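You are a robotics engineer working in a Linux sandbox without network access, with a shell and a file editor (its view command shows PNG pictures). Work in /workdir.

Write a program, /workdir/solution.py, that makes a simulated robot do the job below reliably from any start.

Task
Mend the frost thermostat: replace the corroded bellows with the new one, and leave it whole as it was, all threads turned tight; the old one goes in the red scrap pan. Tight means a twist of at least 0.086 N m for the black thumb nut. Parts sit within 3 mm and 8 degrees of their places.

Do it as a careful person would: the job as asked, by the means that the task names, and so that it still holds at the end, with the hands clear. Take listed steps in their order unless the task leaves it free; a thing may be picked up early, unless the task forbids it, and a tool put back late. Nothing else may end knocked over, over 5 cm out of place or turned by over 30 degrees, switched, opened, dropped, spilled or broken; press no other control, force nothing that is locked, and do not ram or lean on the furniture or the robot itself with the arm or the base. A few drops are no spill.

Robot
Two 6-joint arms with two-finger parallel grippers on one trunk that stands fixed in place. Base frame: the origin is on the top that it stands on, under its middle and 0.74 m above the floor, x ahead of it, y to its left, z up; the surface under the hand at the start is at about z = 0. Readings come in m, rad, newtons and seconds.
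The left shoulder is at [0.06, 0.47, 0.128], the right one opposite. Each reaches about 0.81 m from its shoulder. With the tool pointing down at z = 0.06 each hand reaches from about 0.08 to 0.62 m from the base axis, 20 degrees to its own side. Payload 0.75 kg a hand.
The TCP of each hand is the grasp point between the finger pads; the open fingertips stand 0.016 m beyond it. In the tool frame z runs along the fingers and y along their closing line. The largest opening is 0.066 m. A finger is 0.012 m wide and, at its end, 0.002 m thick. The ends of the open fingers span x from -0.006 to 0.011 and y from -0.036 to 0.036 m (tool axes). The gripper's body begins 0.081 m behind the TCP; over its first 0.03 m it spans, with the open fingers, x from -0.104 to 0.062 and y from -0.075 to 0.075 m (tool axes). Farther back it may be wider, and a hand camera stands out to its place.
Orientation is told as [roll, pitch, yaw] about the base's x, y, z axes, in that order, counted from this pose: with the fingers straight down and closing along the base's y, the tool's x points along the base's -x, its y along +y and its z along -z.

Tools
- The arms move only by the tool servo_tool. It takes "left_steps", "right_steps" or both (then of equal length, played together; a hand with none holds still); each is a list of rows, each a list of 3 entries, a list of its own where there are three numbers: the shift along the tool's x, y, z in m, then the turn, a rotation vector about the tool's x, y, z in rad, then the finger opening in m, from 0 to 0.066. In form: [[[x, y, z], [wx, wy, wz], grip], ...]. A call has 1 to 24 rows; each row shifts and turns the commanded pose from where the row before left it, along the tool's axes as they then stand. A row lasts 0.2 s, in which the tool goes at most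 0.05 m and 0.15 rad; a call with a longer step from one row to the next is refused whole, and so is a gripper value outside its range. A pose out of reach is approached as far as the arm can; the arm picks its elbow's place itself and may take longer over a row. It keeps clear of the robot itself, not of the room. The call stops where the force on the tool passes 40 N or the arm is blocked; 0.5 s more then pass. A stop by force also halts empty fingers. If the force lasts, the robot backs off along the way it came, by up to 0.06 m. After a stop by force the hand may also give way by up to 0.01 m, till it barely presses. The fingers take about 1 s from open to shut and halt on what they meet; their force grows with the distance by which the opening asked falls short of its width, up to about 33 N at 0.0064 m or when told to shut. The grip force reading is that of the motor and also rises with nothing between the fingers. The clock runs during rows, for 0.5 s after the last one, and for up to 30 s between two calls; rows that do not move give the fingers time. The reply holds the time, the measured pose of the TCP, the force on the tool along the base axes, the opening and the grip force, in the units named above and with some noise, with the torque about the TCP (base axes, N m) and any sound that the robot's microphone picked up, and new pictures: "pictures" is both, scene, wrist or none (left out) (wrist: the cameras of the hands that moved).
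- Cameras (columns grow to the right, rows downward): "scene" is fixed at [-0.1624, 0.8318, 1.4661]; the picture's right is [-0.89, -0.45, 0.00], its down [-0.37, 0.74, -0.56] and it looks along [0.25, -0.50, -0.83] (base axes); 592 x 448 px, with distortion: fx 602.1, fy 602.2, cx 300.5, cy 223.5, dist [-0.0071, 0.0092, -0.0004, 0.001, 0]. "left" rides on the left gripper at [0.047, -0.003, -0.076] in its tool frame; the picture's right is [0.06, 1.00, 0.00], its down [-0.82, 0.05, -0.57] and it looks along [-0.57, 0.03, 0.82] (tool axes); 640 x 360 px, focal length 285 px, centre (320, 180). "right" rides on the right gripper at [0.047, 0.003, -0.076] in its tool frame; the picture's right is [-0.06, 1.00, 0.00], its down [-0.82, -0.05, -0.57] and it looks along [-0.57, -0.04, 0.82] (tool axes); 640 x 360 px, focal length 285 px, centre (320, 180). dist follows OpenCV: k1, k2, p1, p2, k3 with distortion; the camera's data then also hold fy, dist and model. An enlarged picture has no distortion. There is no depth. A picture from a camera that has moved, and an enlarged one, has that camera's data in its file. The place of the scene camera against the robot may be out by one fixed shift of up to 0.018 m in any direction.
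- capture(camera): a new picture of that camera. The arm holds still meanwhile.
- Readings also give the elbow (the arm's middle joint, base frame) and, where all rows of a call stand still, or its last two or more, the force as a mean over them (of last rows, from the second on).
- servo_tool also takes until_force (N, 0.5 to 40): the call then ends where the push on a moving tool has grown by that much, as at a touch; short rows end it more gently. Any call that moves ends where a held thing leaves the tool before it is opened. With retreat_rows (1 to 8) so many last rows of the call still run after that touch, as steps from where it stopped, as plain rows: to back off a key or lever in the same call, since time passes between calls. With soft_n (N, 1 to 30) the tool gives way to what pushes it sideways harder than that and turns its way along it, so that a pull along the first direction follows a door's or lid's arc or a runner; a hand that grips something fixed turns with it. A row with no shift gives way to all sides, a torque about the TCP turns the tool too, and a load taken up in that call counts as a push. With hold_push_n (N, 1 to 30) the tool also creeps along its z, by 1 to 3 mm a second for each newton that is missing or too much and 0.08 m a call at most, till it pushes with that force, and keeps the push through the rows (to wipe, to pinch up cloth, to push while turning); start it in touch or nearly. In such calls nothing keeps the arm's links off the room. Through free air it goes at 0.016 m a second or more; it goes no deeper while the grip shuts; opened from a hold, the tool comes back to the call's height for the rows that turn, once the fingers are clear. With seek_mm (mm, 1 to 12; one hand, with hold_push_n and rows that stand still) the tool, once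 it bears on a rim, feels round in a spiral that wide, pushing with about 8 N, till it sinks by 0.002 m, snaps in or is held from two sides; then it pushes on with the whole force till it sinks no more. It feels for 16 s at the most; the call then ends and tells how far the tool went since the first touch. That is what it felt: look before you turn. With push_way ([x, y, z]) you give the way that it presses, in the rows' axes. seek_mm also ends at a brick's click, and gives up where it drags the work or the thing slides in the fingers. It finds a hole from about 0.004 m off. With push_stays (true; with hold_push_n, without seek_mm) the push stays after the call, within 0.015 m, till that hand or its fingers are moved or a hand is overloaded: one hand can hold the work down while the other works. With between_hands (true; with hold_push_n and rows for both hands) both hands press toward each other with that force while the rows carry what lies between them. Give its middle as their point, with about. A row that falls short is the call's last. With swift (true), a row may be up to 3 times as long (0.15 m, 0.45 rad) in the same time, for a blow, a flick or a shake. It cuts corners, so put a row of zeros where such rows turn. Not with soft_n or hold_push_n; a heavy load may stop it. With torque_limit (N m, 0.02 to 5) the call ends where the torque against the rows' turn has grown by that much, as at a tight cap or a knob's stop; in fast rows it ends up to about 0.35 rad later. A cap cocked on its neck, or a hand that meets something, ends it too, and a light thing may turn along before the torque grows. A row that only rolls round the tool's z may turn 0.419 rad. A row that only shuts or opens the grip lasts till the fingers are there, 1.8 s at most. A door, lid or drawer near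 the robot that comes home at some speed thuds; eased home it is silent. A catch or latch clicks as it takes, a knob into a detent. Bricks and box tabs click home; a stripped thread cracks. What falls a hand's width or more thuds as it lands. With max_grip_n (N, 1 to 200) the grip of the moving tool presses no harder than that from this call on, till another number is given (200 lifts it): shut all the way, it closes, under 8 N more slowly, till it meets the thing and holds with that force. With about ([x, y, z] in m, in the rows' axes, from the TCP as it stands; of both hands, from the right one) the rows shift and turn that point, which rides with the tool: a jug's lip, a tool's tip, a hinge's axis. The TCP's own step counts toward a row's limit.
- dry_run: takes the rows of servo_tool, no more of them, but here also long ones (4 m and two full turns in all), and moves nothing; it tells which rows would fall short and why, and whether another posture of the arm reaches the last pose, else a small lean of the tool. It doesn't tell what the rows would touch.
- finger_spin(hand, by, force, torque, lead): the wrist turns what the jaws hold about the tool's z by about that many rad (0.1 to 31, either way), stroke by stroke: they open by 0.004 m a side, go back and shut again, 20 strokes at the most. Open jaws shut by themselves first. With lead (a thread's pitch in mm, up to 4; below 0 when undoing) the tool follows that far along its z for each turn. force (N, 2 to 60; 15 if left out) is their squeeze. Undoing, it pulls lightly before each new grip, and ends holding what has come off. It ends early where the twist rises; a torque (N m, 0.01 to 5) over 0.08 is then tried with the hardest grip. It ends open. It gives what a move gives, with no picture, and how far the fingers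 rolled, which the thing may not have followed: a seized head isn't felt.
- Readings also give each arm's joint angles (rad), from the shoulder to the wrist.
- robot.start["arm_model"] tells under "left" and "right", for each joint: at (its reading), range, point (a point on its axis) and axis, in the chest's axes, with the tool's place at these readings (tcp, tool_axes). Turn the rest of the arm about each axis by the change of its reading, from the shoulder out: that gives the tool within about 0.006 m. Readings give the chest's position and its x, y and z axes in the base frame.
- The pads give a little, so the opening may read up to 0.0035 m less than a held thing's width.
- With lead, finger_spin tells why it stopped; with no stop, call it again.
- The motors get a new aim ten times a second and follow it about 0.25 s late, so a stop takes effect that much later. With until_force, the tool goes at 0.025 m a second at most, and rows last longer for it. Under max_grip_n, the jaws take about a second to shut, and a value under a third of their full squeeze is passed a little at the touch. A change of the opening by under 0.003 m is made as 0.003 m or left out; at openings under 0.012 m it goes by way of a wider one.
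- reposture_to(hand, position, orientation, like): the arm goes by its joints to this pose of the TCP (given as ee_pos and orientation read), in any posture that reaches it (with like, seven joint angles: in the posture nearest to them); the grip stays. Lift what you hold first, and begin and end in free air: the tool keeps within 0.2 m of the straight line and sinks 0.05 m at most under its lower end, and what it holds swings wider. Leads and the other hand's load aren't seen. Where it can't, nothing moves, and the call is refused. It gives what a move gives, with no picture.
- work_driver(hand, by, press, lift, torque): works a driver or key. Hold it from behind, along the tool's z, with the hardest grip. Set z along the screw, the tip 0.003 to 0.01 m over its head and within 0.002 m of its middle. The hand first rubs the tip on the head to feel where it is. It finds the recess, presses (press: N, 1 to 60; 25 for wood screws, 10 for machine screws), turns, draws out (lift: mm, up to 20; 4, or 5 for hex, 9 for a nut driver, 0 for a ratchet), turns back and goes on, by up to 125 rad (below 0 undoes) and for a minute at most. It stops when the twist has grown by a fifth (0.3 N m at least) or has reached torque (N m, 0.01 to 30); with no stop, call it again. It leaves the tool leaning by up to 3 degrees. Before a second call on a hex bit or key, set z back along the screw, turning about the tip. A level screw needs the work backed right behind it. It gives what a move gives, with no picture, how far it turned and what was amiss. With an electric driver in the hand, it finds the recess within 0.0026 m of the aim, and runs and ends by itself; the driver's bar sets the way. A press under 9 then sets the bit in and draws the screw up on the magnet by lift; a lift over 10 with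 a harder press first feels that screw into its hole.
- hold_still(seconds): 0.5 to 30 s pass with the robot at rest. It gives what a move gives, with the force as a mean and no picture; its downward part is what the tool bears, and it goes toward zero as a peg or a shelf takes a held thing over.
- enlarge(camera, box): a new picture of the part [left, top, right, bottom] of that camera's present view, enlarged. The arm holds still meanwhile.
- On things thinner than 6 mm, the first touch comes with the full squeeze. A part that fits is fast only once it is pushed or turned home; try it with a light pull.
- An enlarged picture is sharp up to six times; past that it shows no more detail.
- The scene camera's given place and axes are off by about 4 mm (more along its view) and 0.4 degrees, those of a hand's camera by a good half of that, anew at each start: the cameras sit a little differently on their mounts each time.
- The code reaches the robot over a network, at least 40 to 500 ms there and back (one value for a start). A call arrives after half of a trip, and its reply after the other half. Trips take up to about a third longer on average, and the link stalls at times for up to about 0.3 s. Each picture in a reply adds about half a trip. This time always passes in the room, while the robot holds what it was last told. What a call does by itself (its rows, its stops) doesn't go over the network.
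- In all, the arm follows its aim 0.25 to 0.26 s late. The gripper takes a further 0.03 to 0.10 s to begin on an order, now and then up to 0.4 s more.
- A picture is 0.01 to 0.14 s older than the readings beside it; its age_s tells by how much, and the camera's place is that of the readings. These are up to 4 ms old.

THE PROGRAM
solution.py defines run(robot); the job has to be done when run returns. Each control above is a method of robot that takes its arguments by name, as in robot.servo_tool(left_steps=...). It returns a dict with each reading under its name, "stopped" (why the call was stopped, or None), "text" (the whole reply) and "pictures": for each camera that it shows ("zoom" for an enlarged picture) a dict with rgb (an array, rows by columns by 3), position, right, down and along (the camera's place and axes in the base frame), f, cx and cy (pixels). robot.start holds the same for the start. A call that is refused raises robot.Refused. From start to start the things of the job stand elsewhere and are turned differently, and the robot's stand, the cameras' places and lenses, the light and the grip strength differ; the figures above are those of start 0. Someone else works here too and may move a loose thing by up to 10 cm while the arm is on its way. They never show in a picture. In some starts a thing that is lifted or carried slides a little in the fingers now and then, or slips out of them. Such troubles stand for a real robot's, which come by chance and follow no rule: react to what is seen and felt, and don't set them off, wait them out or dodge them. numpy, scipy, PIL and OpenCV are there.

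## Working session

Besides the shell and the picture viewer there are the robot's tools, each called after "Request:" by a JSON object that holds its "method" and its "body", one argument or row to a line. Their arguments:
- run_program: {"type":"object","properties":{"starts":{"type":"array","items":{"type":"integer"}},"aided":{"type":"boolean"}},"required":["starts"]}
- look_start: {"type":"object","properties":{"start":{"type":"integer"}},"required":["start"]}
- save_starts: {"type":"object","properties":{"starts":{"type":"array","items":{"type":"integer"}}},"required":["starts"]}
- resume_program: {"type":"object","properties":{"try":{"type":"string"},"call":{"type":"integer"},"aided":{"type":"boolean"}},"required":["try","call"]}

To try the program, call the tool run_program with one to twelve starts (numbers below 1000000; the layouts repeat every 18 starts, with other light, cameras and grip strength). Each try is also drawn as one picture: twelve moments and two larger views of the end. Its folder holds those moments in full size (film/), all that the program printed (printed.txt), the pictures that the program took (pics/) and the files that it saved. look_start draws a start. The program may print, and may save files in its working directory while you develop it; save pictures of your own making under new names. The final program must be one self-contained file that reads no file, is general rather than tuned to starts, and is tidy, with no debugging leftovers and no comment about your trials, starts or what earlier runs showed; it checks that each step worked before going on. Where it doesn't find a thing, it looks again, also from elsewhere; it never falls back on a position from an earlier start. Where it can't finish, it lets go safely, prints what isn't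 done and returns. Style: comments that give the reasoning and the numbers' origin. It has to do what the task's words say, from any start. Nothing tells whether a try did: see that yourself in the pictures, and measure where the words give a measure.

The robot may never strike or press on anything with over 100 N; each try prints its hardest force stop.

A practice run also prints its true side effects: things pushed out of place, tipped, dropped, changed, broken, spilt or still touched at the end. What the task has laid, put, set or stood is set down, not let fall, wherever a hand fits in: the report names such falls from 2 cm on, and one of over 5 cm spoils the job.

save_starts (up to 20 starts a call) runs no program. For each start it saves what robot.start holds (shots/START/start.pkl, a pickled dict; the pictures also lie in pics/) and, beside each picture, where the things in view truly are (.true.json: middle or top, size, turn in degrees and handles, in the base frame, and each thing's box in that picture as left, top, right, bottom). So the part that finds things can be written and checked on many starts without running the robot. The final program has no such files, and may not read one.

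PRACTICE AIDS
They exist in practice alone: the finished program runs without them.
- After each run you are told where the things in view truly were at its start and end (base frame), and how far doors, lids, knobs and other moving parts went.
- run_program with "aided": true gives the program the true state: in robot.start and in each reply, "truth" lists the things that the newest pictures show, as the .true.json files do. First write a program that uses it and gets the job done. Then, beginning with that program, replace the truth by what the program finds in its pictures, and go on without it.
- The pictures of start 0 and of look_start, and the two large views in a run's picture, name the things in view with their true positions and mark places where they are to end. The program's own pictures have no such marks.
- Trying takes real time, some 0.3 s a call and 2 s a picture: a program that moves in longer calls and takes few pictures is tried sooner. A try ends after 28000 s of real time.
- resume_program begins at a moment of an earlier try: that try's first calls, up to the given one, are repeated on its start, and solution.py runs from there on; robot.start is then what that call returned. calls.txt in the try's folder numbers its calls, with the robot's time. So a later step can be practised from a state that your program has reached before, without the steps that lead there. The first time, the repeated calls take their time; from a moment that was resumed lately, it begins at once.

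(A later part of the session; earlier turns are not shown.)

```bash
cd /workdir && cat src/00_geometry.py src/10_arm.py
```

```text
from contextlib import suppress
from functools import cached_property

import cv2
import numpy as np
from scipy.linalg import block_diag
from scipy.ndimage import minimum_filter, white_tophat
from scipy.spatial.distance import cdist
from scipy.spatial.transform import Rotation

MM = 0.001
DEG = np.pi / 180
CUBE = np.array([(x, y, z) for x in (-1, 1) for y in (-1, 1) for z in (-1, 1)])


# ---------------------------------------------------------------- poses (4 x 4, metres)

def pose(R=None, p=(0, 0, 0)):
    T = np.eye(4)
    if R is not None:
        T[:3, :3] = R
    T[:3, 3] = p
    return T


def inv(T):
    return pose(T[:3, :3].T, -T[:3, :3].T @ T[:3, 3])


def rot(v):
    return cv2.Rodrigues(np.asarray(v, float))[0]


def rotvec(R):
    return Rotation.from_matrix(R).as_rotvec()


def apply(T, points):
    return np.asarray(points) @ T[:3, :3].T + T[:3, 3]


def flat(x, y, yaw=0.0, z=0.0):
    """The pose of something that stands upright."""
    return pose(rot([0, 0, yaw]), (x, y, z))


def shift(x=0.0, y=0.0, z=0.0):
    """A shift given in millimetres."""
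    return pose(None, (x * MM, y * MM, z * MM))


def raised(T, mm):
    return shift(z=mm) @ T


def yaw_of(T):
    return np.arctan2(T[1, 0], T[0, 0])


def tilt_of(T):
    return np.arccos(np.clip(T[2, 2], -1, 1))


def wrap(angle, period=2 * np.pi):
    return (angle + period / 2) % period - period / 2


def gap(A, B):
    """The shift and the turn (base axes) that lead from pose A to pose B."""
    return np.r_[B[:3, 3] - A[:3, 3], rotvec(B[:3, :3] @ A[:3, :3].T)]


def moved(T, step):
    return pose(rot(step[3:]) @ T[:3, :3], T[:3, 3] + step[:3])


def adjoint(T):
    """Takes a small shift and turn along the axes of T to the axes that T is given in."""
    R = T[:3, :3]
    return np.block([[R, np.cross(np.eye(3), T[:3, 3]) @ R], [0 * R, R]])


def norm(v):
    return float(np.linalg.norm(v))


class Trouble(Exception):
    """A step did not work, and trying again did not help."""


# ---------------------------------------------------------------- the arms

FINGERS_DOWN = np.diag([-1.0, 1.0, -1.0])
JOINTS = [0, 1, 3, 4, 5, 6]          # the third of the seven listed joints does not move
OPEN = 0.066
# A joint is a spring towards its aim. It slips once it lags by more than BAND, and creeps inside
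# that band with the time constant CREEP. All three were measured with slow ramps and steps.
STIFFNESS = np.array([70.0, 220.0, 400.0, 20.0, 60.0, 10.0])            # N m / rad
BAND = np.array([0.25, 1.08, 0.57, 0.18, 0.43, 0.35]) * DEG
CREEP = np.array([13.0, 28.0, 8.5, 30.0, 18.0, 12.0])                   # s
SAG = np.array([0.0, -0.8, 0.0, 0.3, 0.0, -0.2]) * DEG                    # aim - angle of a joint at ease
ROW, STILL = 0.2, (np.zeros(3), np.zeros(3))                            # s; a row that does not move
STRETCH = 0.598          # shoulder to wrist; 0.606 is the straight arm


class Kinematics:
    def __init__(self, model, chest):
        self.at = np.array(model["at"])[JOINTS]
        self.limits = np.array(model["range"])[JOINTS]
        self.points = apply(chest, np.array(model["point"])[JOINTS])
        axes = np.array(model["axis"])[JOINTS] @ chest[:3, :3].T
        self.axes = axes / np.linalg.norm(axes, axis=1)[:, None]
        self.tool = chest @ pose(Rotation.from_matrix(np.array(model["tool_axes"]).T).as_matrix(), model["tcp"])
        self.roll_sign = np.sign(self.axes[5] @ self.tool[:3, 2])

    def chain(self, q):
        """The tool's pose, and a point on each joint's axis with that axis."""
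        R, p, points, axes = np.eye(3), np.zeros(3), [], []
        for axis, point, turn in zip(self.axes, self.points, q - self.at):
            here = R @ point + p
            points.append(here)
            axes.append(R @ axis)
            R = R @ rot(axis * turn)
            p = here - R @ point
        return pose(R, p) @ self.tool, np.array(points), np.array(axes)

    def forward(self, q):
        return self.chain(q)[0]

    def jacobian(self, q):
        T, points, axes = self.chain(q)
        return T, np.c_[np.cross(axes, T[:3, 3] - points), axes].T

    def inverse(self, T, q):
        for _ in range(30):
            now, J = self.jacobian(q)
            error = gap(now, T)
            if np.abs(error).max() < 1e-6:
                break
            step = np.linalg.solve(J.T @ J + 1e-7 * np.eye(6), J.T @ error)
            q = q + step * min(1.0, 0.3 / (np.abs(step).max() + 1e-12))
        return q

    def to_wrist(self, T):
        """From the shoulder to the wrist's middle, with the tool at T."""
        return apply(T @ inv(self.tool), self.points[4]) - self.points[1]

    def solve(self, T):
        """The angles for pose T with the elbow up and the wrist not flipped over."""
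        way, way_at_start = self.to_wrist(T), self.to_wrist(self.tool)
        waist = self.at[0] + self.axes[0, 2] * wrap(np.arctan2(way[1], way[0]) - np.arctan2(way_at_start[1], way_at_start[0]))
        q = np.array([waist, 0.2, 1.3, 0.0, 1.3, 0.0])
        q[5] = self.roll_sign * yaw_of(inv(self.forward(q)) @ T)
        q = self.inverse(T, q)
        return np.r_[q[:5], wrap(q[5])]


class Arm:
    """One arm: steers the soft, sticky joints to where the hand should truly be."""

    def __init__(self, robot, name, start, model):
        self.robot, self.name, self.other = robot, name, None
        self.kin = Kinematics(model, pose(np.array(start["chest axes"]).T, start["chest position"]))
        self.offset = np.zeros(6)        # true joint angles minus the read ones, learnt from the pictures
        self.opening, self.told_opening, self.hold, self.heard = OPEN, OPEN, None, ""
        self.read(start)
        self.aim, self.seen_at = self.q + SAG, self.q
        self.ease, self.ease_doubt = SAG.copy(), np.full(6, (0.5 * DEG) ** 2)

    def read(self, reply):
        name = self.name
        told = pose(Rotation.from_euler("xyz", reply[name + "_orientation"]).as_matrix() @ FINGERS_DOWN,
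                    reply[name + "_ee_pos"])
        # Angles are told in steps of 0.1 degrees, the place in steps of 0.1 mm: weigh them so.
        q = np.array(reply[name + "_joint angles"])[JOINTS]
        T, J = self.kin.jacobian(q)
        weight = np.r_[np.full(3, 1 / 0.04e-3), np.full(3, 1 / (0.035 * DEG))]
        A = J * weight[:, None]
        self.q = q + np.linalg.solve(A.T @ A + np.eye(6) / (0.04 * DEG) ** 2, A.T @ (weight * gap(T, told)))
        self.time = reply["t"]
        self.width = reply[name + "_gripper_width"]
        self.force = np.array(reply[name + "_contact_force"])
        self.torque = np.array(reply[name + "_torque"])

    @property
    def T(self):
        """The true pose of the hand, as far as it is known."""
        return self.kin.forward(self.q + self.offset)

    @property
    def roll_angle(self):
        """The last joint's angle, counted clockwise as seen from above a hand that points down."""
        return self.kin.roll_sign * self.q[5]

    def correct(self, error):
        self.offset = self.offset + error

    def angles_for(self, T, near=None):
        return self.kin.inverse(T, (self.q if near is None else near) + self.offset) - self.offset

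    def reach(self, T):
        """The angles for pose T, or None where the arm cannot work well: stretched, at a limit, or with a straight wrist."""
        if not 0.2 < norm(self.kin.to_wrist(T)) < STRETCH:
            return None
        q = self.kin.solve(T) - self.offset
        inside = (np.abs(q - self.kin.limits.mean(1)) < np.ptp(self.kin.limits, axis=1) / 2 - 0.1).all()
        return q if inside and q[4] > 0.4 and abs(q[3]) < 1.4 else None

    def play(self, steps, end, **options):
        """One call with these steps, after which the joints aim at end. Returns why it was stopped, if it was."""
        # A row that only works the fingers lasts till they are there; they go first, so that they drag nothing along.
        steps = [STILL] * (self.opening != self.told_opening) + steps
        rows = [[np.asarray(move).tolist(), np.asarray(turn).tolist(), float(self.opening)] for move, turn in steps]
        reply = self.robot.servo_tool(**{self.name + "_steps": rows}, **options)
        self.read(reply)
        self.other.read(reply)
        self.heard += " ".join(line for line in reply["text"].split("\n") if line.startswith("heard"))
        self.told_opening = self.opening
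        self.aim = end
        # A stop makes the measured pose the commanded one, for both arms.
        for arm in (self, self.other) if reply["stopped"] else ():
            arm.aim, arm.ease_doubt = arm.q, np.full(6, (0.5 * DEG) ** 2)
        if "left the tool" in str(reply["stopped"]):
            raise Trouble("something has slipped from the %s hand" % self.name)
        return reply["stopped"]

    def resync(self):
        """Rows are steps from a commanded pose that is never told. In free air, this makes it known again."""
        self.aim, T = self.q, self.kin.forward(self.q)
        reply = self.robot.reposture_to(hand=self.name, position=T[:3, 3].tolist(), like=np.insert(self.q, 2, 0).tolist(),
                                        orientation=Rotation.from_matrix(T[:3, :3] @ FINGERS_DOWN).as_euler("xyz").tolist())
        self.read(reply)

    def send(self, aims, free=True, **options):
        """Play one row for each set of joint aims. In free air, learn from the outcome where the joints are at ease."""
        for first in range(0, len(aims), 23):
            part, q, time = [self.aim] + aims[first:first + 23], self.q, self.time
            poses = [self.kin.forward(aim) for aim in part]
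            steps = [inv(A) @ B for A, B in zip(poses, poses[1:])]
            stopped = self.play([(D[:3, 3], rotvec(D[:3, :3])) for D in steps], part[-1], **options)
            if stopped:
                return stopped
            if free:
                self.learn_ease(q, part, self.time - time)
        return None

    def learn_ease(self, q, aims, duration):
        def outcome(ease):
            angle = q
            spans = [max(duration - ROW * len(aims) - 0.1, 0.0)] + [ROW] * (len(aims) - 2) + [0.5]
            for aim, span in zip(aims, spans):
                lag = np.clip(aim - ease - angle, -BAND, BAND)
                angle = aim - ease - lag * np.exp(-span / CREEP)
            return angle
        probe = np.sqrt(self.ease_doubt)
        slope = (outcome(self.ease + probe) - outcome(self.ease - probe)) / (2 * probe)
        self.ease_doubt = self.ease_doubt + (0.02 * DEG) ** 2 + min(0.3 * norm(self.q - q), 0.2) * (1.0 * DEG) ** 2
        noise = (0.04 * DEG) ** 2 + (0.12 * DEG * slope) ** 2
        gain = self.ease_doubt * slope / (self.ease_doubt * slope ** 2 + noise)
        surprise = self.q - outcome(self.ease)
        if np.abs(surprise).max() > 1.5 * DEG:      # friction cannot explain this: something was in the way
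            return
        self.ease = np.clip(self.ease + gain * surprise, SAG - 1.2 * DEG, SAG + 1.2 * DEG)
        self.ease_doubt = self.ease_doubt * (1 - gain * slope)

    def ramp(self, start, end, speed=0.1):
        """Joint aims, one a row, that lead evenly from start to end within the limits of a row."""
        way = [self.kin.forward(q) for q in np.linspace(start, end, 6)]
        step = 5 * np.array([gap(A, B) for A, B in zip(way, way[1:])])
        count = max(np.linalg.norm(step[:, :3], axis=1).max() / (speed * ROW), np.linalg.norm(step[:, 3:], axis=1).max() / 0.135,
                    np.abs(end - start)[:5].max() / 0.1, 1)
        return list(np.linspace(start, end, int(np.ceil(count)) + 1)[1:])

    def stride(self, *targets, speed=0.1, dwell=4, **options):
        """Take the joints through these sets of angles."""
        aims, here = [self.aim], self.q
        for target in np.clip(targets, *(self.kin.limits + [0.04, -0.04]).T):
            change = target - here
            # Lead by most of the friction band for a real move; a tiny one is left to the creep, which
            # cannot overshoot. The shoulder hardly creeps, so it is led sooner.
            lead = np.sign(change) * np.minimum(np.abs(change) * [2, 8, 2, 2, 2, 2], [0.7, 0.88, 0.7, 0.7, 0.7, 0.7] * BAND)
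            first, last = here + self.ease + lead, target + self.ease + lead
            leg = self.ramp(first, last, speed)
            aims += self.ramp(aims[-1], first) + leg if len(leg) > 1 else self.ramp(aims[-1], last)
            here = target
        return self.send(aims[1:] + aims[-1:] * dwell, **options)

    def roll(self, angle, step=0.35, **options):
        """Turn about the tool's z alone; such rows may be longer. Clockwise from above is positive."""
        count = max(int(np.ceil(abs(angle) / step)), 1)
        rows = [(np.zeros(3), [0, 0, angle / count])] * count + [STILL]
        return self.play(rows, self.aim + np.eye(6)[5] * self.kin.roll_sign * angle, **options)

    def nudge(self, T, **options):
        """A small move, made by the wrist where a slight lean allows it: the wrist sticks least."""
        error = gap(self.T, T)
        lean = norm(error[3:])
        error[3:] *= max(0.0, 1 - 0.3 * DEG / (lean + 1e-9))
        if norm(error[:3]) > 4 * MM or lean > 1.2 * DEG:
            return self.stride(self.angles_for(T), **options)
        weight = np.array([1, 1, 0.5, 0.04, 0.04, 0.08])
        A = self.kin.jacobian(self.q + self.offset)[1] * weight[:, None]
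        reluctance = np.diag([0.1, 0.01, 0.15, 0.03, 0.03, 0.01]) ** 2
        return self.stride(self.q + np.linalg.solve(A.T @ A + reluctance, A.T @ (weight * error)), **options)

    def settle(self, T, within=0.5, tries=6, **options):
        """Bring the hand to pose T, to within so many mm sideways."""
        for _ in range(tries):
            error = gap(self.T, T)
            if norm(error[:2]) < within * MM and abs(error[2]) < (within + 0.4) * MM and norm(error[3:]) < 1.2 * DEG:
                return True
            self.nudge(T, **options)
        return False

    def come_down(self, T, within):
        """Arrive at pose T from above, so that the joints have taken up their slack and will go on straight."""
        aim = T
        for _ in range(4):
            self.stride(self.angles_for(raised(aim, 8)), self.angles_for(aim), speed=0.03, dwell=0, free=False)
            error = gap(self.T, T)
            print("      come_down", error[:3] / MM, error[3:] / DEG)  # DEV
            if norm(error[:2]) < within * MM and abs(error[2]) < 2 * MM and norm(error[3:]) < 0.8 * DEG:
                return
            aim = moved(aim, 0.6 * error)

    def go_on(self, mm):
        """Go on downwards by so many mm."""
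        start = self.T
        aims = [self.aim + self.angles_for(raised(start, -part)) - self.q for part in np.linspace(0, mm, 2 + int(mm / 4))[1:]]
        return self.send(aims + aims[-1:], free=False)

    def loaded(self, q, force):
        """The aims with which the hand, held at angles q, exerts this force (base axes)."""
        torque = self.kin.jacobian(q)[1][:3].T @ force
        spring = torque / STIFFNESS
        return q + self.ease + spring + np.clip(3 * spring, -0.85 * BAND, 0.85 * BAND)

    def push(self, force, q=None, speed=0.02):
        aim = self.loaded(self.q if q is None else q, np.asarray(force, float))
        return self.send(self.ramp(self.aim, aim, speed) + [aim] * 2, free=False)

    def grip(self, opening, **options):
        self.opening = opening
        return self.send([self.aim] * 2, free=False, **options)
```

```bash
cd /workdir && cat src/50_skills.py src/25_parts.py
```

```text
# ---------------------------------------------------------------- looking, taking and putting

LEAN = 40 * DEG          # a hand that leans further than this when it puts something down comes too near the table


class Worker(Planner):
    def __init__(self, robot, things):
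        super().__init__(robot, things)
        self.lost, self.tries = [], 0

    def load(self, arm):
        return next((thing for thing in self.all_things if thing.parent is arm), None)

    def stand(self, thing, doubt, height=0.0):
        """Take a thing to stand upright under where it was last known."""
        self.put(thing, None, flat(*thing.T[:2, 3], yaw_of(thing.T), height), STANDING + doubt)

    def miss(self, thing):
        """Note that a thing has to be searched for. Returns the trouble to raise."""
        self.lost += [thing] * (thing not in self.lost)
        return Trouble("the %s is not where it was" % thing.name)

    def check_hold(self, arm):
        thing = self.load(arm)
        if thing and arm.width < thing.grip.width - 4 * MM:
            self.stand(thing, spread(20, 0, 0, 20))
            raise self.miss(thing)

    def travel(self, arm, angles, opening=None):
        if angles is None:
            raise Trouble("the %s arm cannot reach that far" % arm.name)
        arm.opening = arm.opening if opening is None else opening
        for _ in range(3):
            stopped = arm.stride(*self.route(arm, angles), speed=0.12 if self.load(arm) else 0.2, dwell=2)
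            self.check_hold(arm)
            if not stopped:
                if np.abs(arm.q - angles).max() < 3 * DEG:
                    return
                arm.resync()
        raise Trouble("the %s arm is held up on its way" % arm.name)

    def retire(self, arm):
        if arm.opening > 0 and np.abs(arm.q - arm.rest).max() > 4 * DEG:
            self.travel(arm, arm.rest)

    def rise(self, arm, mm, speed=0.03):
        start = arm.T
        arm.stride(*[arm.angles_for(raised(start, part)) for part in np.linspace(0, mm, 2 + int(abs(mm) / 25))[1:]], speed=speed, dwell=2)
        self.check_hold(arm)

    # ---- looking

    def play_of(self, thing):
        A = adjoint(inv(thing.local) @ PADS)
        return A @ PLAY @ A.T

    def look(self, arm, thing):
        """Look at a thing with all that it is part of, and at what the hand holds."""
        picture, root, load = self.picture(arm.camera), thing.root, self.load(arm)
        for other in self.things:
            if other.parent is None and other.loose:
                self.loosen(other, spread(0.3, 0, 0, 0.3))
        if load:
            self.loosen(load, 0.2 * self.play_of(load))
            self.confirm(picture, load, 40 * self.play_of(load), 0.5)
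        if root is not self.landmark:
            self.observe(picture, self.family(self.landmark), 0.65)
        if root is not arm and not self.confirm(picture, root, spread(6, 0, 0, 5)):
            raise self.miss(root)
        return picture

    def confirm(self, picture, thing, slack, need=0.6):
        """Does the picture fit with the thing being where it was thought to be, or within slack of that?"""
        if self.observe(picture, self.family(thing), unseen=0.8)[-1] > 0.6:
            return True
        self.loosen(thing, slack)
        return self.observe(picture, self.family(thing), need, unseen=0.8)[-1] > need

    def bring_camera(self, point, distance):
        """Move the empty hand that can do so best to where it sees a point. Returns that arm, if there is one."""
        views = [(cost, arm, T) for arm in self.arms if arm.opening > 0 for cost, T in self.viewpoints(arm, point, distance)[:2]]
        for _, arm, T in sorted(views, key=lambda view: view[0]):
            with suppress(Trouble):
                self.retire(arm.other)
                self.travel(arm, arm.reach(T), OPEN)
                return arm
        return None

    def search(self, thing, centre, radii, fallen=False):
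        """Look for a thing from where the cameras are and then from other places, in ever wider circles."""
        def cameras(radius):
            yield min((arm.camera for arm in self.arms), key=lambda camera: norm(camera.T[:2, 3] - centre))
            for ring in (0, 0.6 * radius):
                for bearing in np.arange(0, 2 * np.pi, np.pi / 3) if ring else (0,):
                    arm = self.bring_camera(np.r_[centre + ring * np.array([np.cos(bearing), np.sin(bearing)]), 0], 0.26)
                    if arm:
                        yield arm.camera
                yield self.scene
        return any(self.locate(thing, [self.picture(camera)], centre, radius, fallen, enlarge=True)
                   for radius in radii for camera in cameras(radius))

    def find_again(self, thing):
        """What was moved by someone else lies within 10 cm; what has fallen may have rolled further."""
        return self.search(thing, thing.T[:2, 3], (0.14, 0.3), fallen=True)

    def review(self):
        """See whether each loose thing is still where it was."""
        for thing in self.things:
            arm = thing.parent is None and thing.loose and thing.margin < 5 * MM and self.bring_camera(thing.T[:3, 3], 0.24)
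            if arm and not self.confirm(self.picture(arm.camera), thing, spread(6, 0, 0, 5)):
                self.miss(thing)

    # ---- taking

    def hover(self, arm, thing, G, grip):
        """Bring the open hand over the place where it will hold a thing."""
        self.retire(arm.other)
        for _ in range(4):
            self.travel(arm, arm.reach(raised(thing.T @ G, grip.rise)), grip.opening)
            self.look(arm, thing)
            off = gap(arm.T, raised(thing.T @ G, grip.rise))
            print("   hover", off[:3] / MM, off[3:] / DEG, arm.ease / DEG)  # DEV
            if norm(off[:3]) < 6 * MM and norm(off[3:]) < 3 * DEG:
                return

    def reach_round(self, arm, thing, G, grip):
        self.hover(arm, thing, G, grip)
        arm.settle(raised(thing.T @ G, grip.rise), 1.2, 2)
        arm.stride(*[arm.angles_for(raised(thing.T @ G, mm)) for mm in (grip.rise / 2, 2)], speed=0.04)
        arm.settle(thing.T @ G, 0.8, 3, free=False)

    def shut_on(self, arm, thing, grip):
        arm.hold = grip
        arm.grip(0, max_grip_n=grip.force)
        self.loosen(thing.root, spread(0.7, 0, 0, 1))
        print("   shut", thing.name, "%.4f" % arm.width)  # DEV
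        if abs(arm.width - grip.width) > 3 * MM:
            trouble = self.miss(thing.root)
            raise self.miss(thing) if thing.is_round and arm.width < 8 * MM else trouble     # a small part may have fallen off

    def leave(self, arm):
        """Stop pressing, open the hand, and draw it up and off unless the other one is in the way."""
        arm.push([0, 0, -2])
        arm.opening = arm.hold.opening
        if self.gaps(arm, [arm.angles_for(raised(arm.T, arm.hold.rise))], arm.opening)[1] > -8 * MM:
            self.rise(arm, arm.hold.rise, 0.06)
        else:
            arm.push([0, 0, 0])

    def take(self, arm, thing):
        """From now on the thing rides with the hand; the fingers have centred it and set it square between them."""
        held = inv(arm.T) @ thing.T
        closing = held[1, :3]
        square = closing * [1, 1, 0] / norm(closing[:2]) if thing.is_round else np.round(closing)
        held[:3, :3], held[1, 3] = held[:3, :3] @ rot(np.cross(square, closing)), 0
        self.put(thing, arm, held, RIGID)
        self.loosen(thing, 2 * self.play_of(thing))

    def choose_hold(self, thing, goals=()):
        """The arm and the hand's pose that suit a thing best where it is, and one of the goals too if that can be."""
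        ways = self.holds(thing, thing.grip)
        if not ways:
            raise Trouble("no hand can get at the %s" % thing.name)
        best = (np.inf, *ways[0][1:])
        for cost, arm, G in ways if goals else ():
            if cost < best[0] - 0.3:
                best = min(best, (cost + self.best_goal(arm, thing, G, goals)[0], arm, G), key=lambda way: way[0])
        return best[1:]

    def grasp(self, thing, goals=()):
        arm, G = self.choose_hold(thing, goals)
        self.reach_round(arm, thing, G, thing.grip)
        self.shut_on(arm, thing, thing.grip)
        return arm

    def pick(self, thing, goals=()):
        arm = self.grasp(thing, goals)
        height = thing.clear if thing.T[2, 3] > 8 * MM else 15
        self.take(arm, thing)
        self.rise(arm, height)

    def fetch(self, thing, goals):
        """Get a thing into a hand that can take it to one of the goals. Returns that arm and that goal."""
        for _ in range(4):
            if thing.parent not in self.arms:
                self.pick(thing, goals)
            arm = thing.parent
            cost, goal = self.best_goal(arm, thing, inv(thing.local), goals)
            if cost < np.inf:
                return arm, goal
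            self.park(arm, goal[:2, 3])      # for the other hand, or for another hold
        raise Trouble("no hand can take the %s to its place" % thing.name)

    # ---- putting down

    def set_down(self, arm, goal):
        """Stand the held thing on the table or in a tray. The hand aims a little too low; the soft joints give."""
        thing = self.load(arm)
        self.travel(arm, arm.reach(raised(goal @ inv(thing.local), 18)))
        self.look(arm, thing)
        arm.stride(*[arm.angles_for(raised(goal @ inv(thing.local), mm)) for mm in (6, -5)], speed=0.025, free=False)
        self.check_hold(arm)
        print("     lower ->", (inv(goal) @ thing.T)[:3, 3] / MM, rotvec((inv(goal) @ thing.T)[:3, :3]) / DEG, "F", arm.force)  # DEV
        if (thing.T - goal)[2, 3] > 6 * MM and self.tries < 2:
            self.rise(arm, 15)
            raise Trouble("something is in the way of the %s" % thing.name)
        self.stand(thing, spread(2 + tilt_of(goal) / DEG / 4, 1, 0, 2), goal[2, 3] * (tilt_of(goal) < 1 * DEG))
        self.leave(arm)
        self.look(arm, thing)

    def turns(self, thing, goal, step=30):
        return [goal @ flat(0, 0, turn * DEG) for turn in range(0, 360, step if thing.is_round else 360)]

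    def parking(self, arm, thing, near):
        """A free spot close by where this hand can put the thing down.

        What was picked up lying is put down as upright as the hand allows, and then rights itself or is taken anew.
        """
        G = inv(thing.local)
        pointing = -G[:3, 2]
        axis, tilt = np.cross(pointing, [0, 0, 1]), np.arccos(np.clip(pointing[2], -1, 1))
        rest = thing.resting(rot(axis / norm(axis) * (tilt - LEAN))) if tilt > LEAN + 9 * DEG else np.eye(4)
        for room in (30 * MM, 12 * MM):
            best = (np.inf, None)
            for spot in self.free_spots(thing, near, room):
                distance = norm(spot[:2, 3] - near) / 0.04
                if distance > best[0] - 0.3:
                    break
                if norm(arm.kin.to_wrist(raised(spot @ rest @ G, thing.grip.rise))) < STRETCH + 0.15 * thing.is_round * np.sin(min(tilt, LEAN)):
                    cost, goal = self.best_goal(arm, thing, G, [T @ rest for T in self.turns(thing, spot, 90)])
                    best = min(best, (cost + distance, goal), key=lambda way: way[0])
            if best[0] < np.inf:
                return best[1]
        raise Trouble("there is no room to put down the %s" % thing.name)

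    def park(self, arm, near):
        self.set_down(arm, self.parking(arm, self.load(arm), near))

    # ---- when something goes wrong

    def attempt(self, step):
        """Do a step. Each one goes on from whatever state it finds, so after trouble it is simply begun again."""
        for self.tries in range(8):
            try:
                if self.tries:
                    self.recover()
                return step()
            except (Trouble, self.robot.Refused, ValueError) as trouble:
                print("   TROUBLE", trouble if isinstance(trouble, Trouble) else traceback.format_exc())  # DEV
                reason = str(trouble)
        raise Trouble(reason)

    def let_go(self):
        """Find out what the hands still hold, and open those that carry nothing."""
        reply = self.robot.hold_still(seconds=1.5)      # for fingers to shut and for what fell to come to rest
        for arm in self.arms:
            arm.read(reply)
            with suppress(Trouble):
                self.check_hold(arm)
        for arm in sorted(self.arms, key=lambda arm: -arm.T[2, 3]):
            if arm.opening == 0 and not self.load(arm):
                self.leave(arm)
                if arm.other.opening == 0 and not self.load(arm.other):
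                    self.retire(arm)

    def recover(self):
        self.let_go()
        if self.tries > 1 and not self.lost:
            self.review()
        while self.lost:
            self.find_again(self.lost[0])
            self.lost.pop(0)

    def stand_down(self):
        """Put down whatever is held and take the hands out of the way."""
        if any(arm.opening == 0 for arm in self.arms):
            self.let_go()
        for arm in self.arms:
            if self.load(arm):
                self.park(arm, arm.T[:2, 3])
        for arm in sorted(self.arms, key=lambda arm: -arm.T[2, 3]):
            self.retire(arm)


# ---------------------------------------------------------------- the things of the job
# Sizes in mm, fitted to close pictures of each part. A part's origin is the middle of its underside.

STUDS = (-30, 46)        # along the plate; the terminal block is at its -x end
PITCH, THREAD = 0.8 * MM, 6.05      # an M5 thread; turns from tight to free
AXIS = 8                 # bellows, spindle and knob stand here
PLATE = ([box("black", -61.35, 61.35, -27.55, 27.55, 0.3, 10.3), box("white", -51.75, -38.05, -16.85, 16.85, 10.3, 22)]
         + [disc("grey", 2.5, 22, 22.8, -45, y) for y in (-11, 0, 11)]
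         + [solid for x in STUDS for solid in (disc(None, 4.65, 10.3, 32.8, x), disc("white", 4.65, 32.8, 33, x),
                                               disc("white", 2.55, 33, 47.3, x))])
BRIDGE = ([box(None, -47, 47, -12.1, 12.1, 0, 7.8), box("white", -47, 47, -12.1, 12.1, 7.8, 8),
           box("red", -11.75, 11.75, -10.65, 10.65, 8, 15), disc("brass", 5.05, 15, 19.1), disc("brass", 3.1, 19.1, 33.7)]
          + [disc("black", 2.85, 8, 8.05, x - AXIS) for x in STUDS]
          + [box("brass", x - 2.5, x + 2.5, -15.4, 15.4, 12, 12.3) for x in (-6.15, 6.15)])
NUT = [disc("black", 7.6, 0.3, 9.6)]
NEW_BELLOWS = [disc("brass", 19, 6, 19.1), disc("brass", 3.75, 19.1, 20.8), disc(None, 8, 0, 6)]
OLD_BELLOWS = [disc("rust", 19, 6, 19.1), disc(None, 8, 0, 6)]
COVER = [box("white", -61.8, 61.8, -27.9, 27.9, 0, 47), disc("black", 4.5, 47, 47.05, AXIS)]
KNOB = [disc("grey", 21.8, 0, 2.2), disc("grey", 15.3, 2.2, 18.5), disc("white", 12, 18.5, 19)]
TRAY_FLOOR = 4


def tray(colour, x, y, height, wall=6):
    return [box(colour, -x, x, -y, y, 0, TRAY_FLOOR), box(colour, -x, x, -y, wall - y, 0, height),
            box(colour, -x, x, y - wall, y, 0, height), box(colour, -x, wall - x, -y, y, 0, height),
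            box(colour, x - wall, x, -y, y, 0, height)]


SPARES_TRAY, SCRAP_PAN = tray("green", 65, 55, 24), tray("red", 70, 60, 30)
# The leaflet is an A3 card that leans back on a prop; its origin is under the card's middle.
CARD, CARD_PLACE = [box("printed", -210, 210, 0, 2, 0, 297)], pose(rot([-26.5 * DEG, 0, 0]), (0, -66 * MM, 0))
PROP = [box(None, -210, 210, 20, 130, 0, 150)]
# The robot's own middle post, which leans back from a round foot at the origin.
POST_FOOT = [disc(None, 46, 0, 45), disc(None, 42, 45, 75), disc(None, 32, 75, 115)]
POST, POST_PLACE = [disc(None, 23, 0, 650)], pose(rot([0, -17.5 * DEG, 0]), (0, 0, 0.08))
```

```bash
cd /workdir && cat src/30_world.py src/40_plan.py
```

```text
# ---------------------------------------------------------------- what is where

def spread(sideways, up, tilt, turn):
    """Standard deviations (mm, mm, degrees, degrees) as a covariance of the six errors of a pose."""
    return np.diag(np.array([sideways * MM, sideways * MM, up * MM, tilt * DEG, tilt * DEG, turn * DEG]) ** 2)


STANDING, FITTED, RIGID = spread(0, 0.3, 0.15, 0), spread(0.3, 0.3, 0.4, 0.5), spread(0, 0, 0, 0)
# Between flat pads a thing can slide two ways and pivot one way; tool axes, about the pads' middle.
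PLAY, PADS = np.diag(np.array([0.5 * MM, 0.12 * MM, 0.5 * MM, 0.25 * DEG, 0.7 * DEG, 0.3 * DEG]) ** 2), shift(2, 0, 11)
# What the models' own faults leave, however many edges are seen. The rims of trays and cards are easily mixed up.
SHARP, ROUGH = spread(0.12, 0.12, 0.15, 0.15), spread(7, 7, 3, 3)

# The hand, in mm along the tool's axes, measured in pictures. A finger widens and thickens from its tip.
TIP, TIP_X = 17, (-2.2, 8.1)
HAND = np.array([(x, y, -86, 16) for x in (-8, 10) for y in np.linspace(-62, 62, 7)]            # rail
                + [(30, 0, -88, 16), (48, 0, -88, 17)]                                          # camera
                + [(x, y, -124, 30) for x in (-88, -55) for y in (-8, 8)]                       # bracket
                + [(0, 0, z, 38) for z in (-125, -165, -205)]) * MM


def finger(side, opening):
    """Points on the skin of one finger."""
    return np.array([(x, side * (opening / 2 / MM + y), TIP - 72 * part)
                     for part in (0, 0.08, 0.18, 0.3, 0.45, 0.62, 0.8, 1.0, 1.2)
                     for x in np.linspace(TIP_X[0] - 20 * min(part, 1), TIP_X[1] + 25 * min(part, 1), 3)
                     for y in (0, 2 + 20 * part)]) * MM


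def spheres(arm, q, opening):
    """The arm at angles q as rows of x, y, z and radius."""
    T, joints, _ = arm.kin.chain(q + arm.offset)
    skin = np.vstack([finger(side, opening) for side in (-1, 1)])
    links = np.vstack([np.linspace(joints[1], joints[2], 6), np.linspace(joints[2], joints[4], 7)[1:]])
    return np.vstack([np.c_[apply(T, skin), np.zeros(len(skin))], np.c_[apply(T, HAND[:, :3]), HAND[:, 3]],
                      np.c_[links, [0.06] + [0.045] * 4 + [0.06] + [0.045] * 6]])


def apart(balls, others):
    """The least gap between two arms' spheres, less a margin; the fingers are better known than the rest."""
    radii = balls[:, 3:] + others[:, 3]
    return (cdist(balls[:, :3], others[:, :3]) - radii - np.where(radii > 0, 12, 5) * MM).min()


class Thing:
    """Something that stands on the table or rides on its parent, which is another thing or an arm."""

    def __init__(self, name, solids=(), grip=None, margin=0.0, clear=0, is_round=False, look_alike=360, home=None, topples=()):
        self.name, self.solids, self.grip, self.margin, self.is_round = name, solids, grip, margin * MM, is_round
        self.parent, self.local, self.loose = None, None, True
        self.clear, self.look_alike, self.home = clear, look_alike, home
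        if solids:
            self.skin = np.vstack([solid.outline(np.array([0, 0, 9.0]), 8 * MM)[:, :3] for solid in solids])
            self.size, self.extent = np.ptp(self.skin[:, :2], axis=0).max(), np.linalg.norm(self.skin, axis=1).max()
            self.rests = [np.eye(4)] + [self.resting(rot(np.array(turn) * DEG)) for turn in topples]

    def resting(self, R):
        """Its pose when it is turned by R and rests on the origin."""
        skin = self.skin @ R.T
        return pose(R, -np.r_[(skin.min(0) + skin.max(0))[:2] / 2, skin[:, 2].min()])

    @property
    def T(self):
        return self.local if self.parent is None else self.parent.T @ self.local

    @property
    def root(self):
        """The thing or arm that carries it all."""
        return self if self.parent is None else getattr(self.parent, "root", self.parent)

    def correct(self, error):
        if self.local is not None:
            self.local = twisted(self.local, error)


class World:
    """Keeps the poses of arms, cameras and things in one Kalman filter.

    The hands' readings are some degrees off, so what counts is a thing's pose against the hand, and
    each picture corrects both.
    """

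    def __init__(self, robot, things):
        start = robot.start
        self.robot, self.all_things = robot, things
        self.landmark = things[0]        # the parts have their homes on it, and its many edges help any picture that shows it
        self.arms = [Arm(robot, name, start, start["arm_model"][name]) for name in ("left", "right")]
        self.scene = Thing("scene")
        for arm, other in zip(self.arms, self.arms[::-1]):
            arm.other, arm.camera = other, Thing(arm.name)
        self.nodes = self.arms + [arm.camera for arm in self.arms] + [self.scene] + things
        self.P = np.zeros((6 * len(self.nodes),) * 2)
        # The doubts of cameras and joints follow what the robot's description says of their errors.
        self.put(self.scene, None, Picture(start["pictures"]["scene"]).told, spread(10, 10, 0.4, 0.4))
        for arm in self.arms:
            self.put(arm.camera, arm, inv(arm.T) @ Picture(start["pictures"][arm.name]).told, spread(2, 3.5, 0.25, 0.25))
            self.loosen(arm, np.diag(np.array([0.6, 0.6, 0.6, 1.8, 1.8, 1.8]) * DEG) ** 2)

    @property
    def things(self):
        return [thing for thing in self.all_things if thing.root in self.arms or thing.root.local is not None]

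    def family(self, thing):
        return [thing] + [member for child in self.all_things if child.parent is thing for member in self.family(child)]

    def slot(self, node):
        return slice(6 * self.nodes.index(node), 6 * self.nodes.index(node) + 6)

    def loosen(self, node, doubt):
        self.P[self.slot(node), self.slot(node)] += doubt

    def put(self, thing, parent, local, doubt):
        thing.parent, thing.local = parent, local
        self.P[self.slot(thing)] = self.P[:, self.slot(thing)] = 0
        self.loosen(thing, doubt)

    def slope(self, node):
        """How the errors of all poses and joints add up to a twist of this node along its own axes."""
        slope = np.zeros((6, len(self.P)))
        if node in self.arms:
            T, J = node.kin.jacobian(node.q + node.offset)
            slope[:, self.slot(node)] = block_diag(T[:3, :3].T, T[:3, :3].T) @ J
            return slope
        slope[:, self.slot(node)] = np.eye(6)
        return slope if node.parent is None else slope + adjoint(inv(node.local)) @ self.slope(node.parent)

    def picture(self, camera, zoom_on=None):
        """A new picture with the arms masked out; enlarged on the given points, if any."""
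        C, arm = inv(camera.T), camera.parent
        if zoom_on is None:
            picture = Picture(self.robot.capture(camera=camera.name)["pictures"][camera.name])
        else:
            whole = Picture(self.robot.start["pictures"][camera.name])
            at = whole.pixels(apply(C, zoom_on))
            half = whole.size / 2 * np.clip(((np.ptp(at, axis=0) + 40) / whole.size).max(), 0.3, 0.99)
            middle = np.clip((at.min(0) + at.max(0)) / 2, half, whole.size - half)
            window = [int(edge) for edge in np.r_[middle - half, middle + half]]
            picture = Picture(self.robot.enlarge(camera=camera.name, box=window)["pictures"]["zoom"])
        picture.camera = camera
        for other in self.arms:
            hulls = [apply(other.T, finger(side, other.width)[:, None] + CUBE * [2.5, 1.5, 2] * MM).reshape(-1, 3) for side in (-1, 1)]
            if other is not arm:
                hulls += [ball[:3] + CUBE * (0.8 * ball[3] + 5 * MM) for ball in spheres(other, other.q, other.width) if ball[3]]
            for hull in hulls:
                if apply(C, hull)[:, 2].min() > 0:
                    picture.hide(apply(C, hull))
        if arm:
            # The gears give with posture and load, so the joints' offsets wander as the arm moves.
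            turned = np.abs(arm.q - arm.seen_at)
            wander = 0.02 + 0.06 * min(norm(turned[:5]), 1) + 0.08 * np.minimum(10 * turned, 1) * [0.3, 0.3, 0.3, 1, 1, 1.5]
            self.loosen(arm, np.diag(wander * DEG) ** 2)
            arm.seen_at = arm.q
        return picture

    def observe(self, picture, group, need=0.6, unseen=0.3):
        """Fit a group of things to the picture, and learn from it if they agree well enough. Returns how well each does."""
        camera, others = picture.camera, [thing for thing in self.things if thing not in group]
        for again in (True, False):
            C = camera.T
            G = np.vstack([self.slope(thing) - adjoint(inv(thing.T) @ C) @ self.slope(camera) for thing in group])
            # Distance is judged by size, and sizes are known to some thousandths.
            depth = np.concatenate([np.r_[0.004 * (inv(thing.T) @ C)[:3, 3], 0, 0, 0] for thing in group])
            doubt = G @ self.P @ G.T + np.outer(depth, depth) + block_diag(*[ROUGH if thing.margin else SHARP for thing in group])
            twist, information, shares = track(picture, [(thing.solids, inv(C) @ thing.T) for thing in group + others], len(group), doubt, unseen)
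            if shares[-1] < need:
                return shares
            gain = self.P @ G.T
            for node, error in zip(self.nodes, (gain @ np.linalg.solve(doubt, twist)).reshape(-1, 6)):
                node.correct(error)
            # A large correction is only roughly linear: fit once more from there.
            if not again or norm(twist[:3]) < 4 * MM and norm(twist[3:6]) < 2 * DEG:
                self.P -= gain @ np.linalg.solve(np.eye(len(doubt)) + information @ doubt, information) @ gain.T
                self.P = (self.P + self.P.T) / 2
                return shares

    def candidates(self, thing, pictures, centre, radius, rest=np.eye(4), allowed=lambda places: True):
        """Where the colours of these pictures together would have a thing lie in this resting pose, as (fit, pose)."""
        family = self.family(thing)
        shapes = [(member.solids, rest @ self.within(thing, member)) for member in family]
        size = np.ptp(np.vstack([apply(T, member.skin) for member, (_, T) in zip(family, shapes)])[:, :2], axis=0).max()
        ground = [(other.solids, other.T) for other in self.things if thing.grip and other not in family and other.root not in self.arms]
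        turns = 24 if not thing.is_round else 1 if abs(rest[2, 2]) > 0.99 else 12
        return [(fit, T @ rest) for fit, T in vote([(picture, picture.camera.T) for picture in pictures],
                                                   shapes, size, centre, radius, ground, turns, allowed)]

    def within(self, thing, member):
        return np.eye(4) if member is thing else self.within(thing, member.parent) @ member.local

    def guesses(self, thing, picture, centre, radius, fallen, last):
        """Poses that a thing may have in a picture, as (bonus, pose, doubt)."""
        for twin in self.things:
            if twin.solids is thing.solids and twin is not thing:
                picture.hide(apply(inv(picture.camera.T) @ twin.T, 1.2 * twin.skin))
        slack = 0.05 * thing.size / MM
        if fallen:
            yield 0.1, last, STANDING + spread(4, 0, 0, 4)
        if fallen and thing.home is not None:
            yield 0.1, raised(self.landmark.T @ thing.home, 2), spread(2, 4, 3, 3)
        for rest in thing.rests if fallen else thing.rests[:1]:
            A = adjoint(inv(rest))
            for fit, T in self.candidates(thing, [picture], centre, radius, rest):
                doubt = STANDING + spread(slack, min(0.4 * (T - rest)[2, 3] / MM, 3), 0, 4 if rest is thing.rests[0] else 8)
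                # Colours tell little of which way round a box stands; its edges do.
                for turn in range(0, 360, thing.look_alike) if fit > 0.4 else ():
                    yield 0.2 * fit, T @ flat(0, 0, turn * DEG), A @ doubt @ A.T
                # What has fallen may also lean on something.
                for lean in CUBE[::2] * [14, 14, 0] if fallen and fit > 0.3 and rest is thing.rests[0] else ():
                    yield 0.2 * fit - 0.12, raised(T, slack) @ pose(rot(lean * DEG * min(0.04 / thing.size, 1))), spread(slack, 4, 8, 6)

    def locate(self, thing, pictures, centre, radius, fallen=False, enlarge=False):
        """Search the pictures for a thing within radius of centre. An enlarged picture can bear out a weak find."""
        before, last, trials = (thing.parent, thing.local, STANDING), thing.T, []
        for picture in pictures:
            for bonus, T, doubt in self.guesses(thing, picture, centre, radius, fallen, last):
                self.put(thing, None, T, doubt)
                trials.append((self.observe(picture, self.family(thing), need=2)[-1], bonus, T, doubt, picture))
        share, _, T, doubt, picture = max(trials, key=lambda trial: trial[0] + trial[1], default=(0,) * 5)
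        if share > (0.55 if enlarge else 0.72):
            self.put(thing, None, T, doubt + adjoint(inv(pose(T[:3, :3]))) @ spread(25, 0, 0, 4) @ adjoint(inv(pose(T[:3, :3]))).T)
            found = self.observe(picture, self.family(thing), 0.5)[-1] > (0.5 if enlarge else 0.6)
            if found and enlarge:
                self.loosen(thing, doubt)
                found = self.observe(self.picture(picture.camera, apply(thing.T, thing.skin)), self.family(thing), 0.68)[-1] > 0.68
            if found:
                return True
        self.put(thing, *before)
        return False


# ---------------------------------------------------------------- where a hand can go

def hand_turn(azimuth, tilt):
    """The camera looks towards azimuth; a positive tilt points the fingers that way too."""
    return rot([0, 0, azimuth]) @ rot([0, -tilt, 0]) @ FINGERS_DOWN


class Grip:
    """How a part is taken by two sides: the fingertips end `low` mm above its origin and come from `rise` mm higher.

    A part that has toppled is taken from wherever the hand can come, with the pads `middle` mm above its origin.
    """

    def __init__(self, width, low, rise, force, azimuths=range(0, 360, 15), tilts=(0, 12, 24, 36, -12), places=(0,), pad=2.5, middle=None):
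        self.width, self.rise, self.force, self.poses, self.steep = width * MM, rise, force, [], []
        self.opening = min((width + 15) * MM, OPEN)
        for azimuth in azimuths:
            for tilt in tilts:
                for x in places:
                    R = hand_turn(azimuth * DEG, tilt * DEG)
                    place = [x, 0, 0] - R @ [pad, 0, 11]
                    place[2] = low - min(R[2] @ [corner, 0, TIP] for corner in TIP_X)
                    # An upright hand in the middle of the part holds it best.
                    self.poses.append(((tilt / 30) ** 2 + ((x - places[0]) / 15) ** 2, pose(R, place * MM)))
            for tilt in (*range(52, 181, 13), *range(-52, -180, -13)) if middle else ():
                R = hand_turn(azimuth * DEG, tilt * DEG)
                self.steep.append((3 + abs(tilt) / 8, pose(R, ([0, 0, middle] - R @ [3, 0, 13.5]) * MM)))


class Planner(World):
    def __init__(self, robot, things):
        super().__init__(robot, things)
        for arm in self.arms:
            # An idle hand waits beside its own foot, higher than anything on the table. From there it can look all round.
            x, y, _ = arm.kin.points[1]
            arm.lookouts = [arm.reach(pose(hand_turn(-np.sign(y) * azimuth * DEG, tilt * DEG), (x + 0.14, y - np.sign(y) * 0.13, 0.33)))
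                            for azimuth, tilt in ((75, 15), (80, 36), (30, 30), (80, -5), (125, 25))]
            arm.rest = arm.lookouts[0]
            arm.resting = spheres(arm, arm.rest, OPEN)
        self.under_hands = [arm.T[:2, 3] for arm in self.arms]

    def gaps(self, arm, angles, opening, loaded=False, planning=False):
        """The arm's least gap at any of these angles: to the table, to the other arm and to each thing, less their margins.

        A plan may count on the other arm going to rest first, unless that holds something.
        """
        balls = [spheres(arm, q, opening) for q in angles]
        for thing in self.things:
            if loaded and thing.root is arm:
                skin = apply(inv(arm.T) @ thing.T, thing.skin)
                balls += [np.c_[apply(arm.kin.forward(q + arm.offset), skin), np.zeros(len(skin))] for q in angles]
        balls = np.vstack(balls)
        centres, radii = balls[:, :3], balls[:, 3]
        other = arm.other.resting if planning and arm.other.opening > 0 else spheres(arm.other, arm.other.q, arm.other.width)
        gaps = [(centres[:, 2] - radii).min(), apart(balls, other)]
        for thing in self.things:
            local = apply(inv(thing.T), centres)
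            near = (np.linalg.norm(local, axis=1) - radii < thing.extent + 0.04) & (thing.root is not arm)
            gaps.append(min((solid.distance(local[near]) - radii[near]).min(initial=1) for solid in thing.solids) - thing.margin
                        if near.any() else 1)
        return np.array(gaps)

    def strain(self, arm, T, opening, rise):
        """How awkward it is to come down on pose T from `rise` mm above: about 0 to 3, or inf if it cannot be done."""
        angles = [arm.reach(raised(T, rise)) if T[2, 2] < -0.65 else None]
        angles += [None if angles[0] is None else arm.reach(T)]
        if angles[1] is None or abs(angles[0][5] - angles[1][5]) > 1:
            return np.inf
        gaps = self.gaps(arm, angles + [np.mean(angles, 0)], opening, planning=True)
        if gaps.min() < 0:
            return np.inf
        stretch, q = norm(arm.kin.to_wrist(raised(T, rise))), angles[1]
        return (0.7 * (np.maximum(1 - gaps / (15 * MM), 0) ** 2).sum() + (max(stretch - 0.5, 0) / 0.1) ** 3
                + (T[2, 1] / 0.15) ** 2 + 0.3 * q[3] ** 2 + (q[5] / 3) ** 4 + 0.03 * q[5] ** 2 + 2 * max(0.9 - q[4], 0))

    def holds(self, thing, grip, arms=None):
        """The workable ways to take a thing where it is, best first, as (cost, arm, hand pose on the thing)."""
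        poses = grip.poses + (grip.steep if tilt_of(thing.T) > 20 * DEG else [])
        ways = [(cost + self.strain(arm, thing.T @ G, grip.opening, grip.rise), arm, G) for arm in arms or self.arms for cost, G in poses]
        return sorted((way for way in ways if way[0] < np.inf), key=lambda way: way[0])

    def two_holds(self, lower, upper, grip):
        """The best way to hold the lower thing with one hand and then bring the other down on the upper: cost, arm and both poses."""
        best = (np.inf, None, None, None)
        for arm in self.arms:
            seconds = [(cost, G, np.vstack([spheres(second, second.reach(raised(upper.T @ G, mm)), grip.opening) for mm in (0, grip.rise)]))
                       for cost, second, G in self.holds(upper, grip, [arm.other])]
            for first_cost, _, H in self.holds(lower, lower.grip, [arm]):
                first = spheres(arm, arm.reach(lower.T @ H), lower.grip.width)
                for cost, G, balls in seconds:
                    room = apart(balls, first) if first_cost + cost < best[0] else 0
                    if room > 0:
                        best = min(best, (first_cost + cost + 3 * max(1 - room / (12 * MM), 0) ** 2, arm, H, G), key=lambda way: way[0])
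        return best

    def roll_range(self, arm, T, opening):
        """The longest clear stretch of the last joint's turn (clockwise) with the hand upright at T, as its two ends."""
        q = arm.reach(T)
        best, run = [], []
        for roll in np.linspace(*(arm.kin.limits[5] + [0.25, -0.25]), 35) if q is not None else ():
            clear = self.gaps(arm, [np.r_[q[:5], arm.kin.roll_sign * roll]], opening, planning=True).min() >= 0
            run = run + [roll] if clear else []
            best = max(best, run, key=len)
        return (best[0], best[-1]) if best else (0.0, 0.0)

    def best_goal(self, arm, thing, G, goals):
        """The cost and the pose of the best of these goals for a thing that is held by G."""
        return min(((self.strain(arm, goal @ G, thing.grip.opening, thing.grip.rise), goal) for goal in goals), key=lambda way: way[0])

    def room_at(self, thing, T):
        """The gap that a thing would leave to the others if it stood on the table at T."""
        points = apply(T, thing.skin[::1 + len(thing.skin) // 60] * [1, 1, 0] + [0, 0, 5 * MM])
        return min((solid.distance(apply(inv(other.T), points)).min() - other.margin for other in self.things
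                    if other.root not in self.arms and other not in self.family(thing)
                    and norm(other.T[:2, 3] - T[:2, 3]) < other.extent + thing.size + 0.05 for solid in other.solids), default=1)

    def free_spots(self, thing, near, room):
        """Places on the bare table for a thing, nearest first, with room for fingers round it."""
        # It is certain that there is table only under the hands at the start, under what stands on it, and between these.
        feet = [apply(other.T, other.skin)[:, :2] for other in self.things if other.parent is None]
        hull = cv2.convexHull(np.float32(np.vstack(feet + self.under_hands + [arm.kin.points[1, :2] + 0.07 * CUBE[:, :2] for arm in self.arms])))
        line = np.arange(-0.36, 0.361, 0.015)
        spots = np.stack(np.meshgrid(line, line), -1).reshape(-1, 2)
        for spot in spots[np.argsort(np.hypot(*spots.T))] + near:
            if (cv2.pointPolygonTest(hull, tuple(spot), True) > 0.25 * thing.size
                    and all(norm(spot - arm.kin.points[1, :2]) > 0.14 + thing.size / 2 for arm in self.arms)):
                for turn in (0,) if thing.is_round else (0, 45, -45, 90, -90):
                    T = flat(*spot, yaw_of(thing.T) + turn * DEG)
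                    if self.room_at(thing, T) > room:
                        yield T

    def route(self, arm, goal):
        """Angles that lead up, across and down to the goal angles, as low as is clear: what slips then falls least."""
        def at_level(q, level):
            T = arm.kin.forward(q + arm.offset)
            T[2, 3] = max(T[2, 3], level)
            way = arm.kin.to_wrist(T)
            T[:2, 3] -= way[:2] * max(0, 1 - np.sqrt(max(STRETCH ** 2 - way[2] ** 2, 0)) / norm(way[:2]))
            return arm.angles_for(T, q)

        def gaps(*stations):
            angles = [q for a, b in zip(stations, stations[1:])
                      for q in np.linspace(a, b, 2 + int((np.abs(b - a) * [30, 30, 25, 12, 12, 7]).max()))]
            return self.gaps(arm, angles, max(arm.width, arm.opening), True)

        # Margins already cover the tall things; over the rest keep room for the sag of the arm.
        tight = np.minimum(np.minimum(gaps(arm.q, arm.q), gaps(goal, goal)), 0) - 1 * MM
        roomy = np.where([0, 1] + [thing.margin > 5 * MM for thing in self.things], tight, 13 * MM)

        def over(start, end, detour):
            for level in (0, 0.05, 0.07, 0.09, 0.11, 0.135, 0.16, 0.2, 0.25, 0.32):
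                a, b = at_level(start, level), at_level(end, level)
                if (gaps(arm.q, start, a) >= tight).all() and (gaps(b, end, goal) >= tight).all():
                    middles = [[], [np.r_[a[:5], b[5]]], [np.r_[b[:5], a[5]]]]
                    if detour:
                        middles = [[np.r_[(part * arm.rest + (1 - part) * q)[:5], roll] for q in (a, b)]
                                   for part in (0.25, 0.6, 1.0) for roll in ((a[5] + b[5]) / 2, a[5], b[5])]
                    yield from ([start, a, *middle, b, end] for middle in middles if (gaps(a, *middle, b) >= roomy).all())

        def sidesteps(q):
            """Where something hangs over the hand, it has to go sideways first; its own side is the likeliest."""
            T = arm.kin.forward(q + arm.offset)
            home = -arm.kin.to_wrist(T) * [1, 1, 0]
            return [arm.angles_for(pose(None, rot([0, 0, turn * DEG]) @ home * 0.07 / norm(home) + [0, 0, 8 * MM]) @ T, q)
                    for turn in (0, 50, -50, 100, -100)]

        ends = [(arm.q, goal)] + [pair for a, b in zip(sidesteps(arm.q), sidesteps(goal)) for pair in ((a, goal), (arm.q, b), (a, b))]
        for start, end in ends:
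            for detour in (False, True):
                for stations in over(start, end, detour):
                    return [q for q, before in zip(stations, [arm.q] + stations) if min(norm(q - before), norm(q - goal)) > 0.02] + [goal]
        raise Trouble("there is no clear way for the %s arm" % arm.name)

    def viewpoints(self, arm, point, distance):
        """Angles from which the hand's camera has the point well in view, beyond the fingers; best first."""
        views = []
        for tilt in (0, 20, 40):
            for azimuth in range(0, 360, 30):
                R = hand_turn(azimuth * DEG, tilt * DEG)
                T = pose(R, point - R @ (arm.camera.local[:3, 3] + distance * rot([0, -16 * DEG, 0])[:, 2]))
                views.append((self.strain(arm, T, OPEN, 1) + tilt / 30, T))
        return [(cost, T) for cost, T in sorted(views, key=lambda view: view[0]) if cost < np.inf]
```

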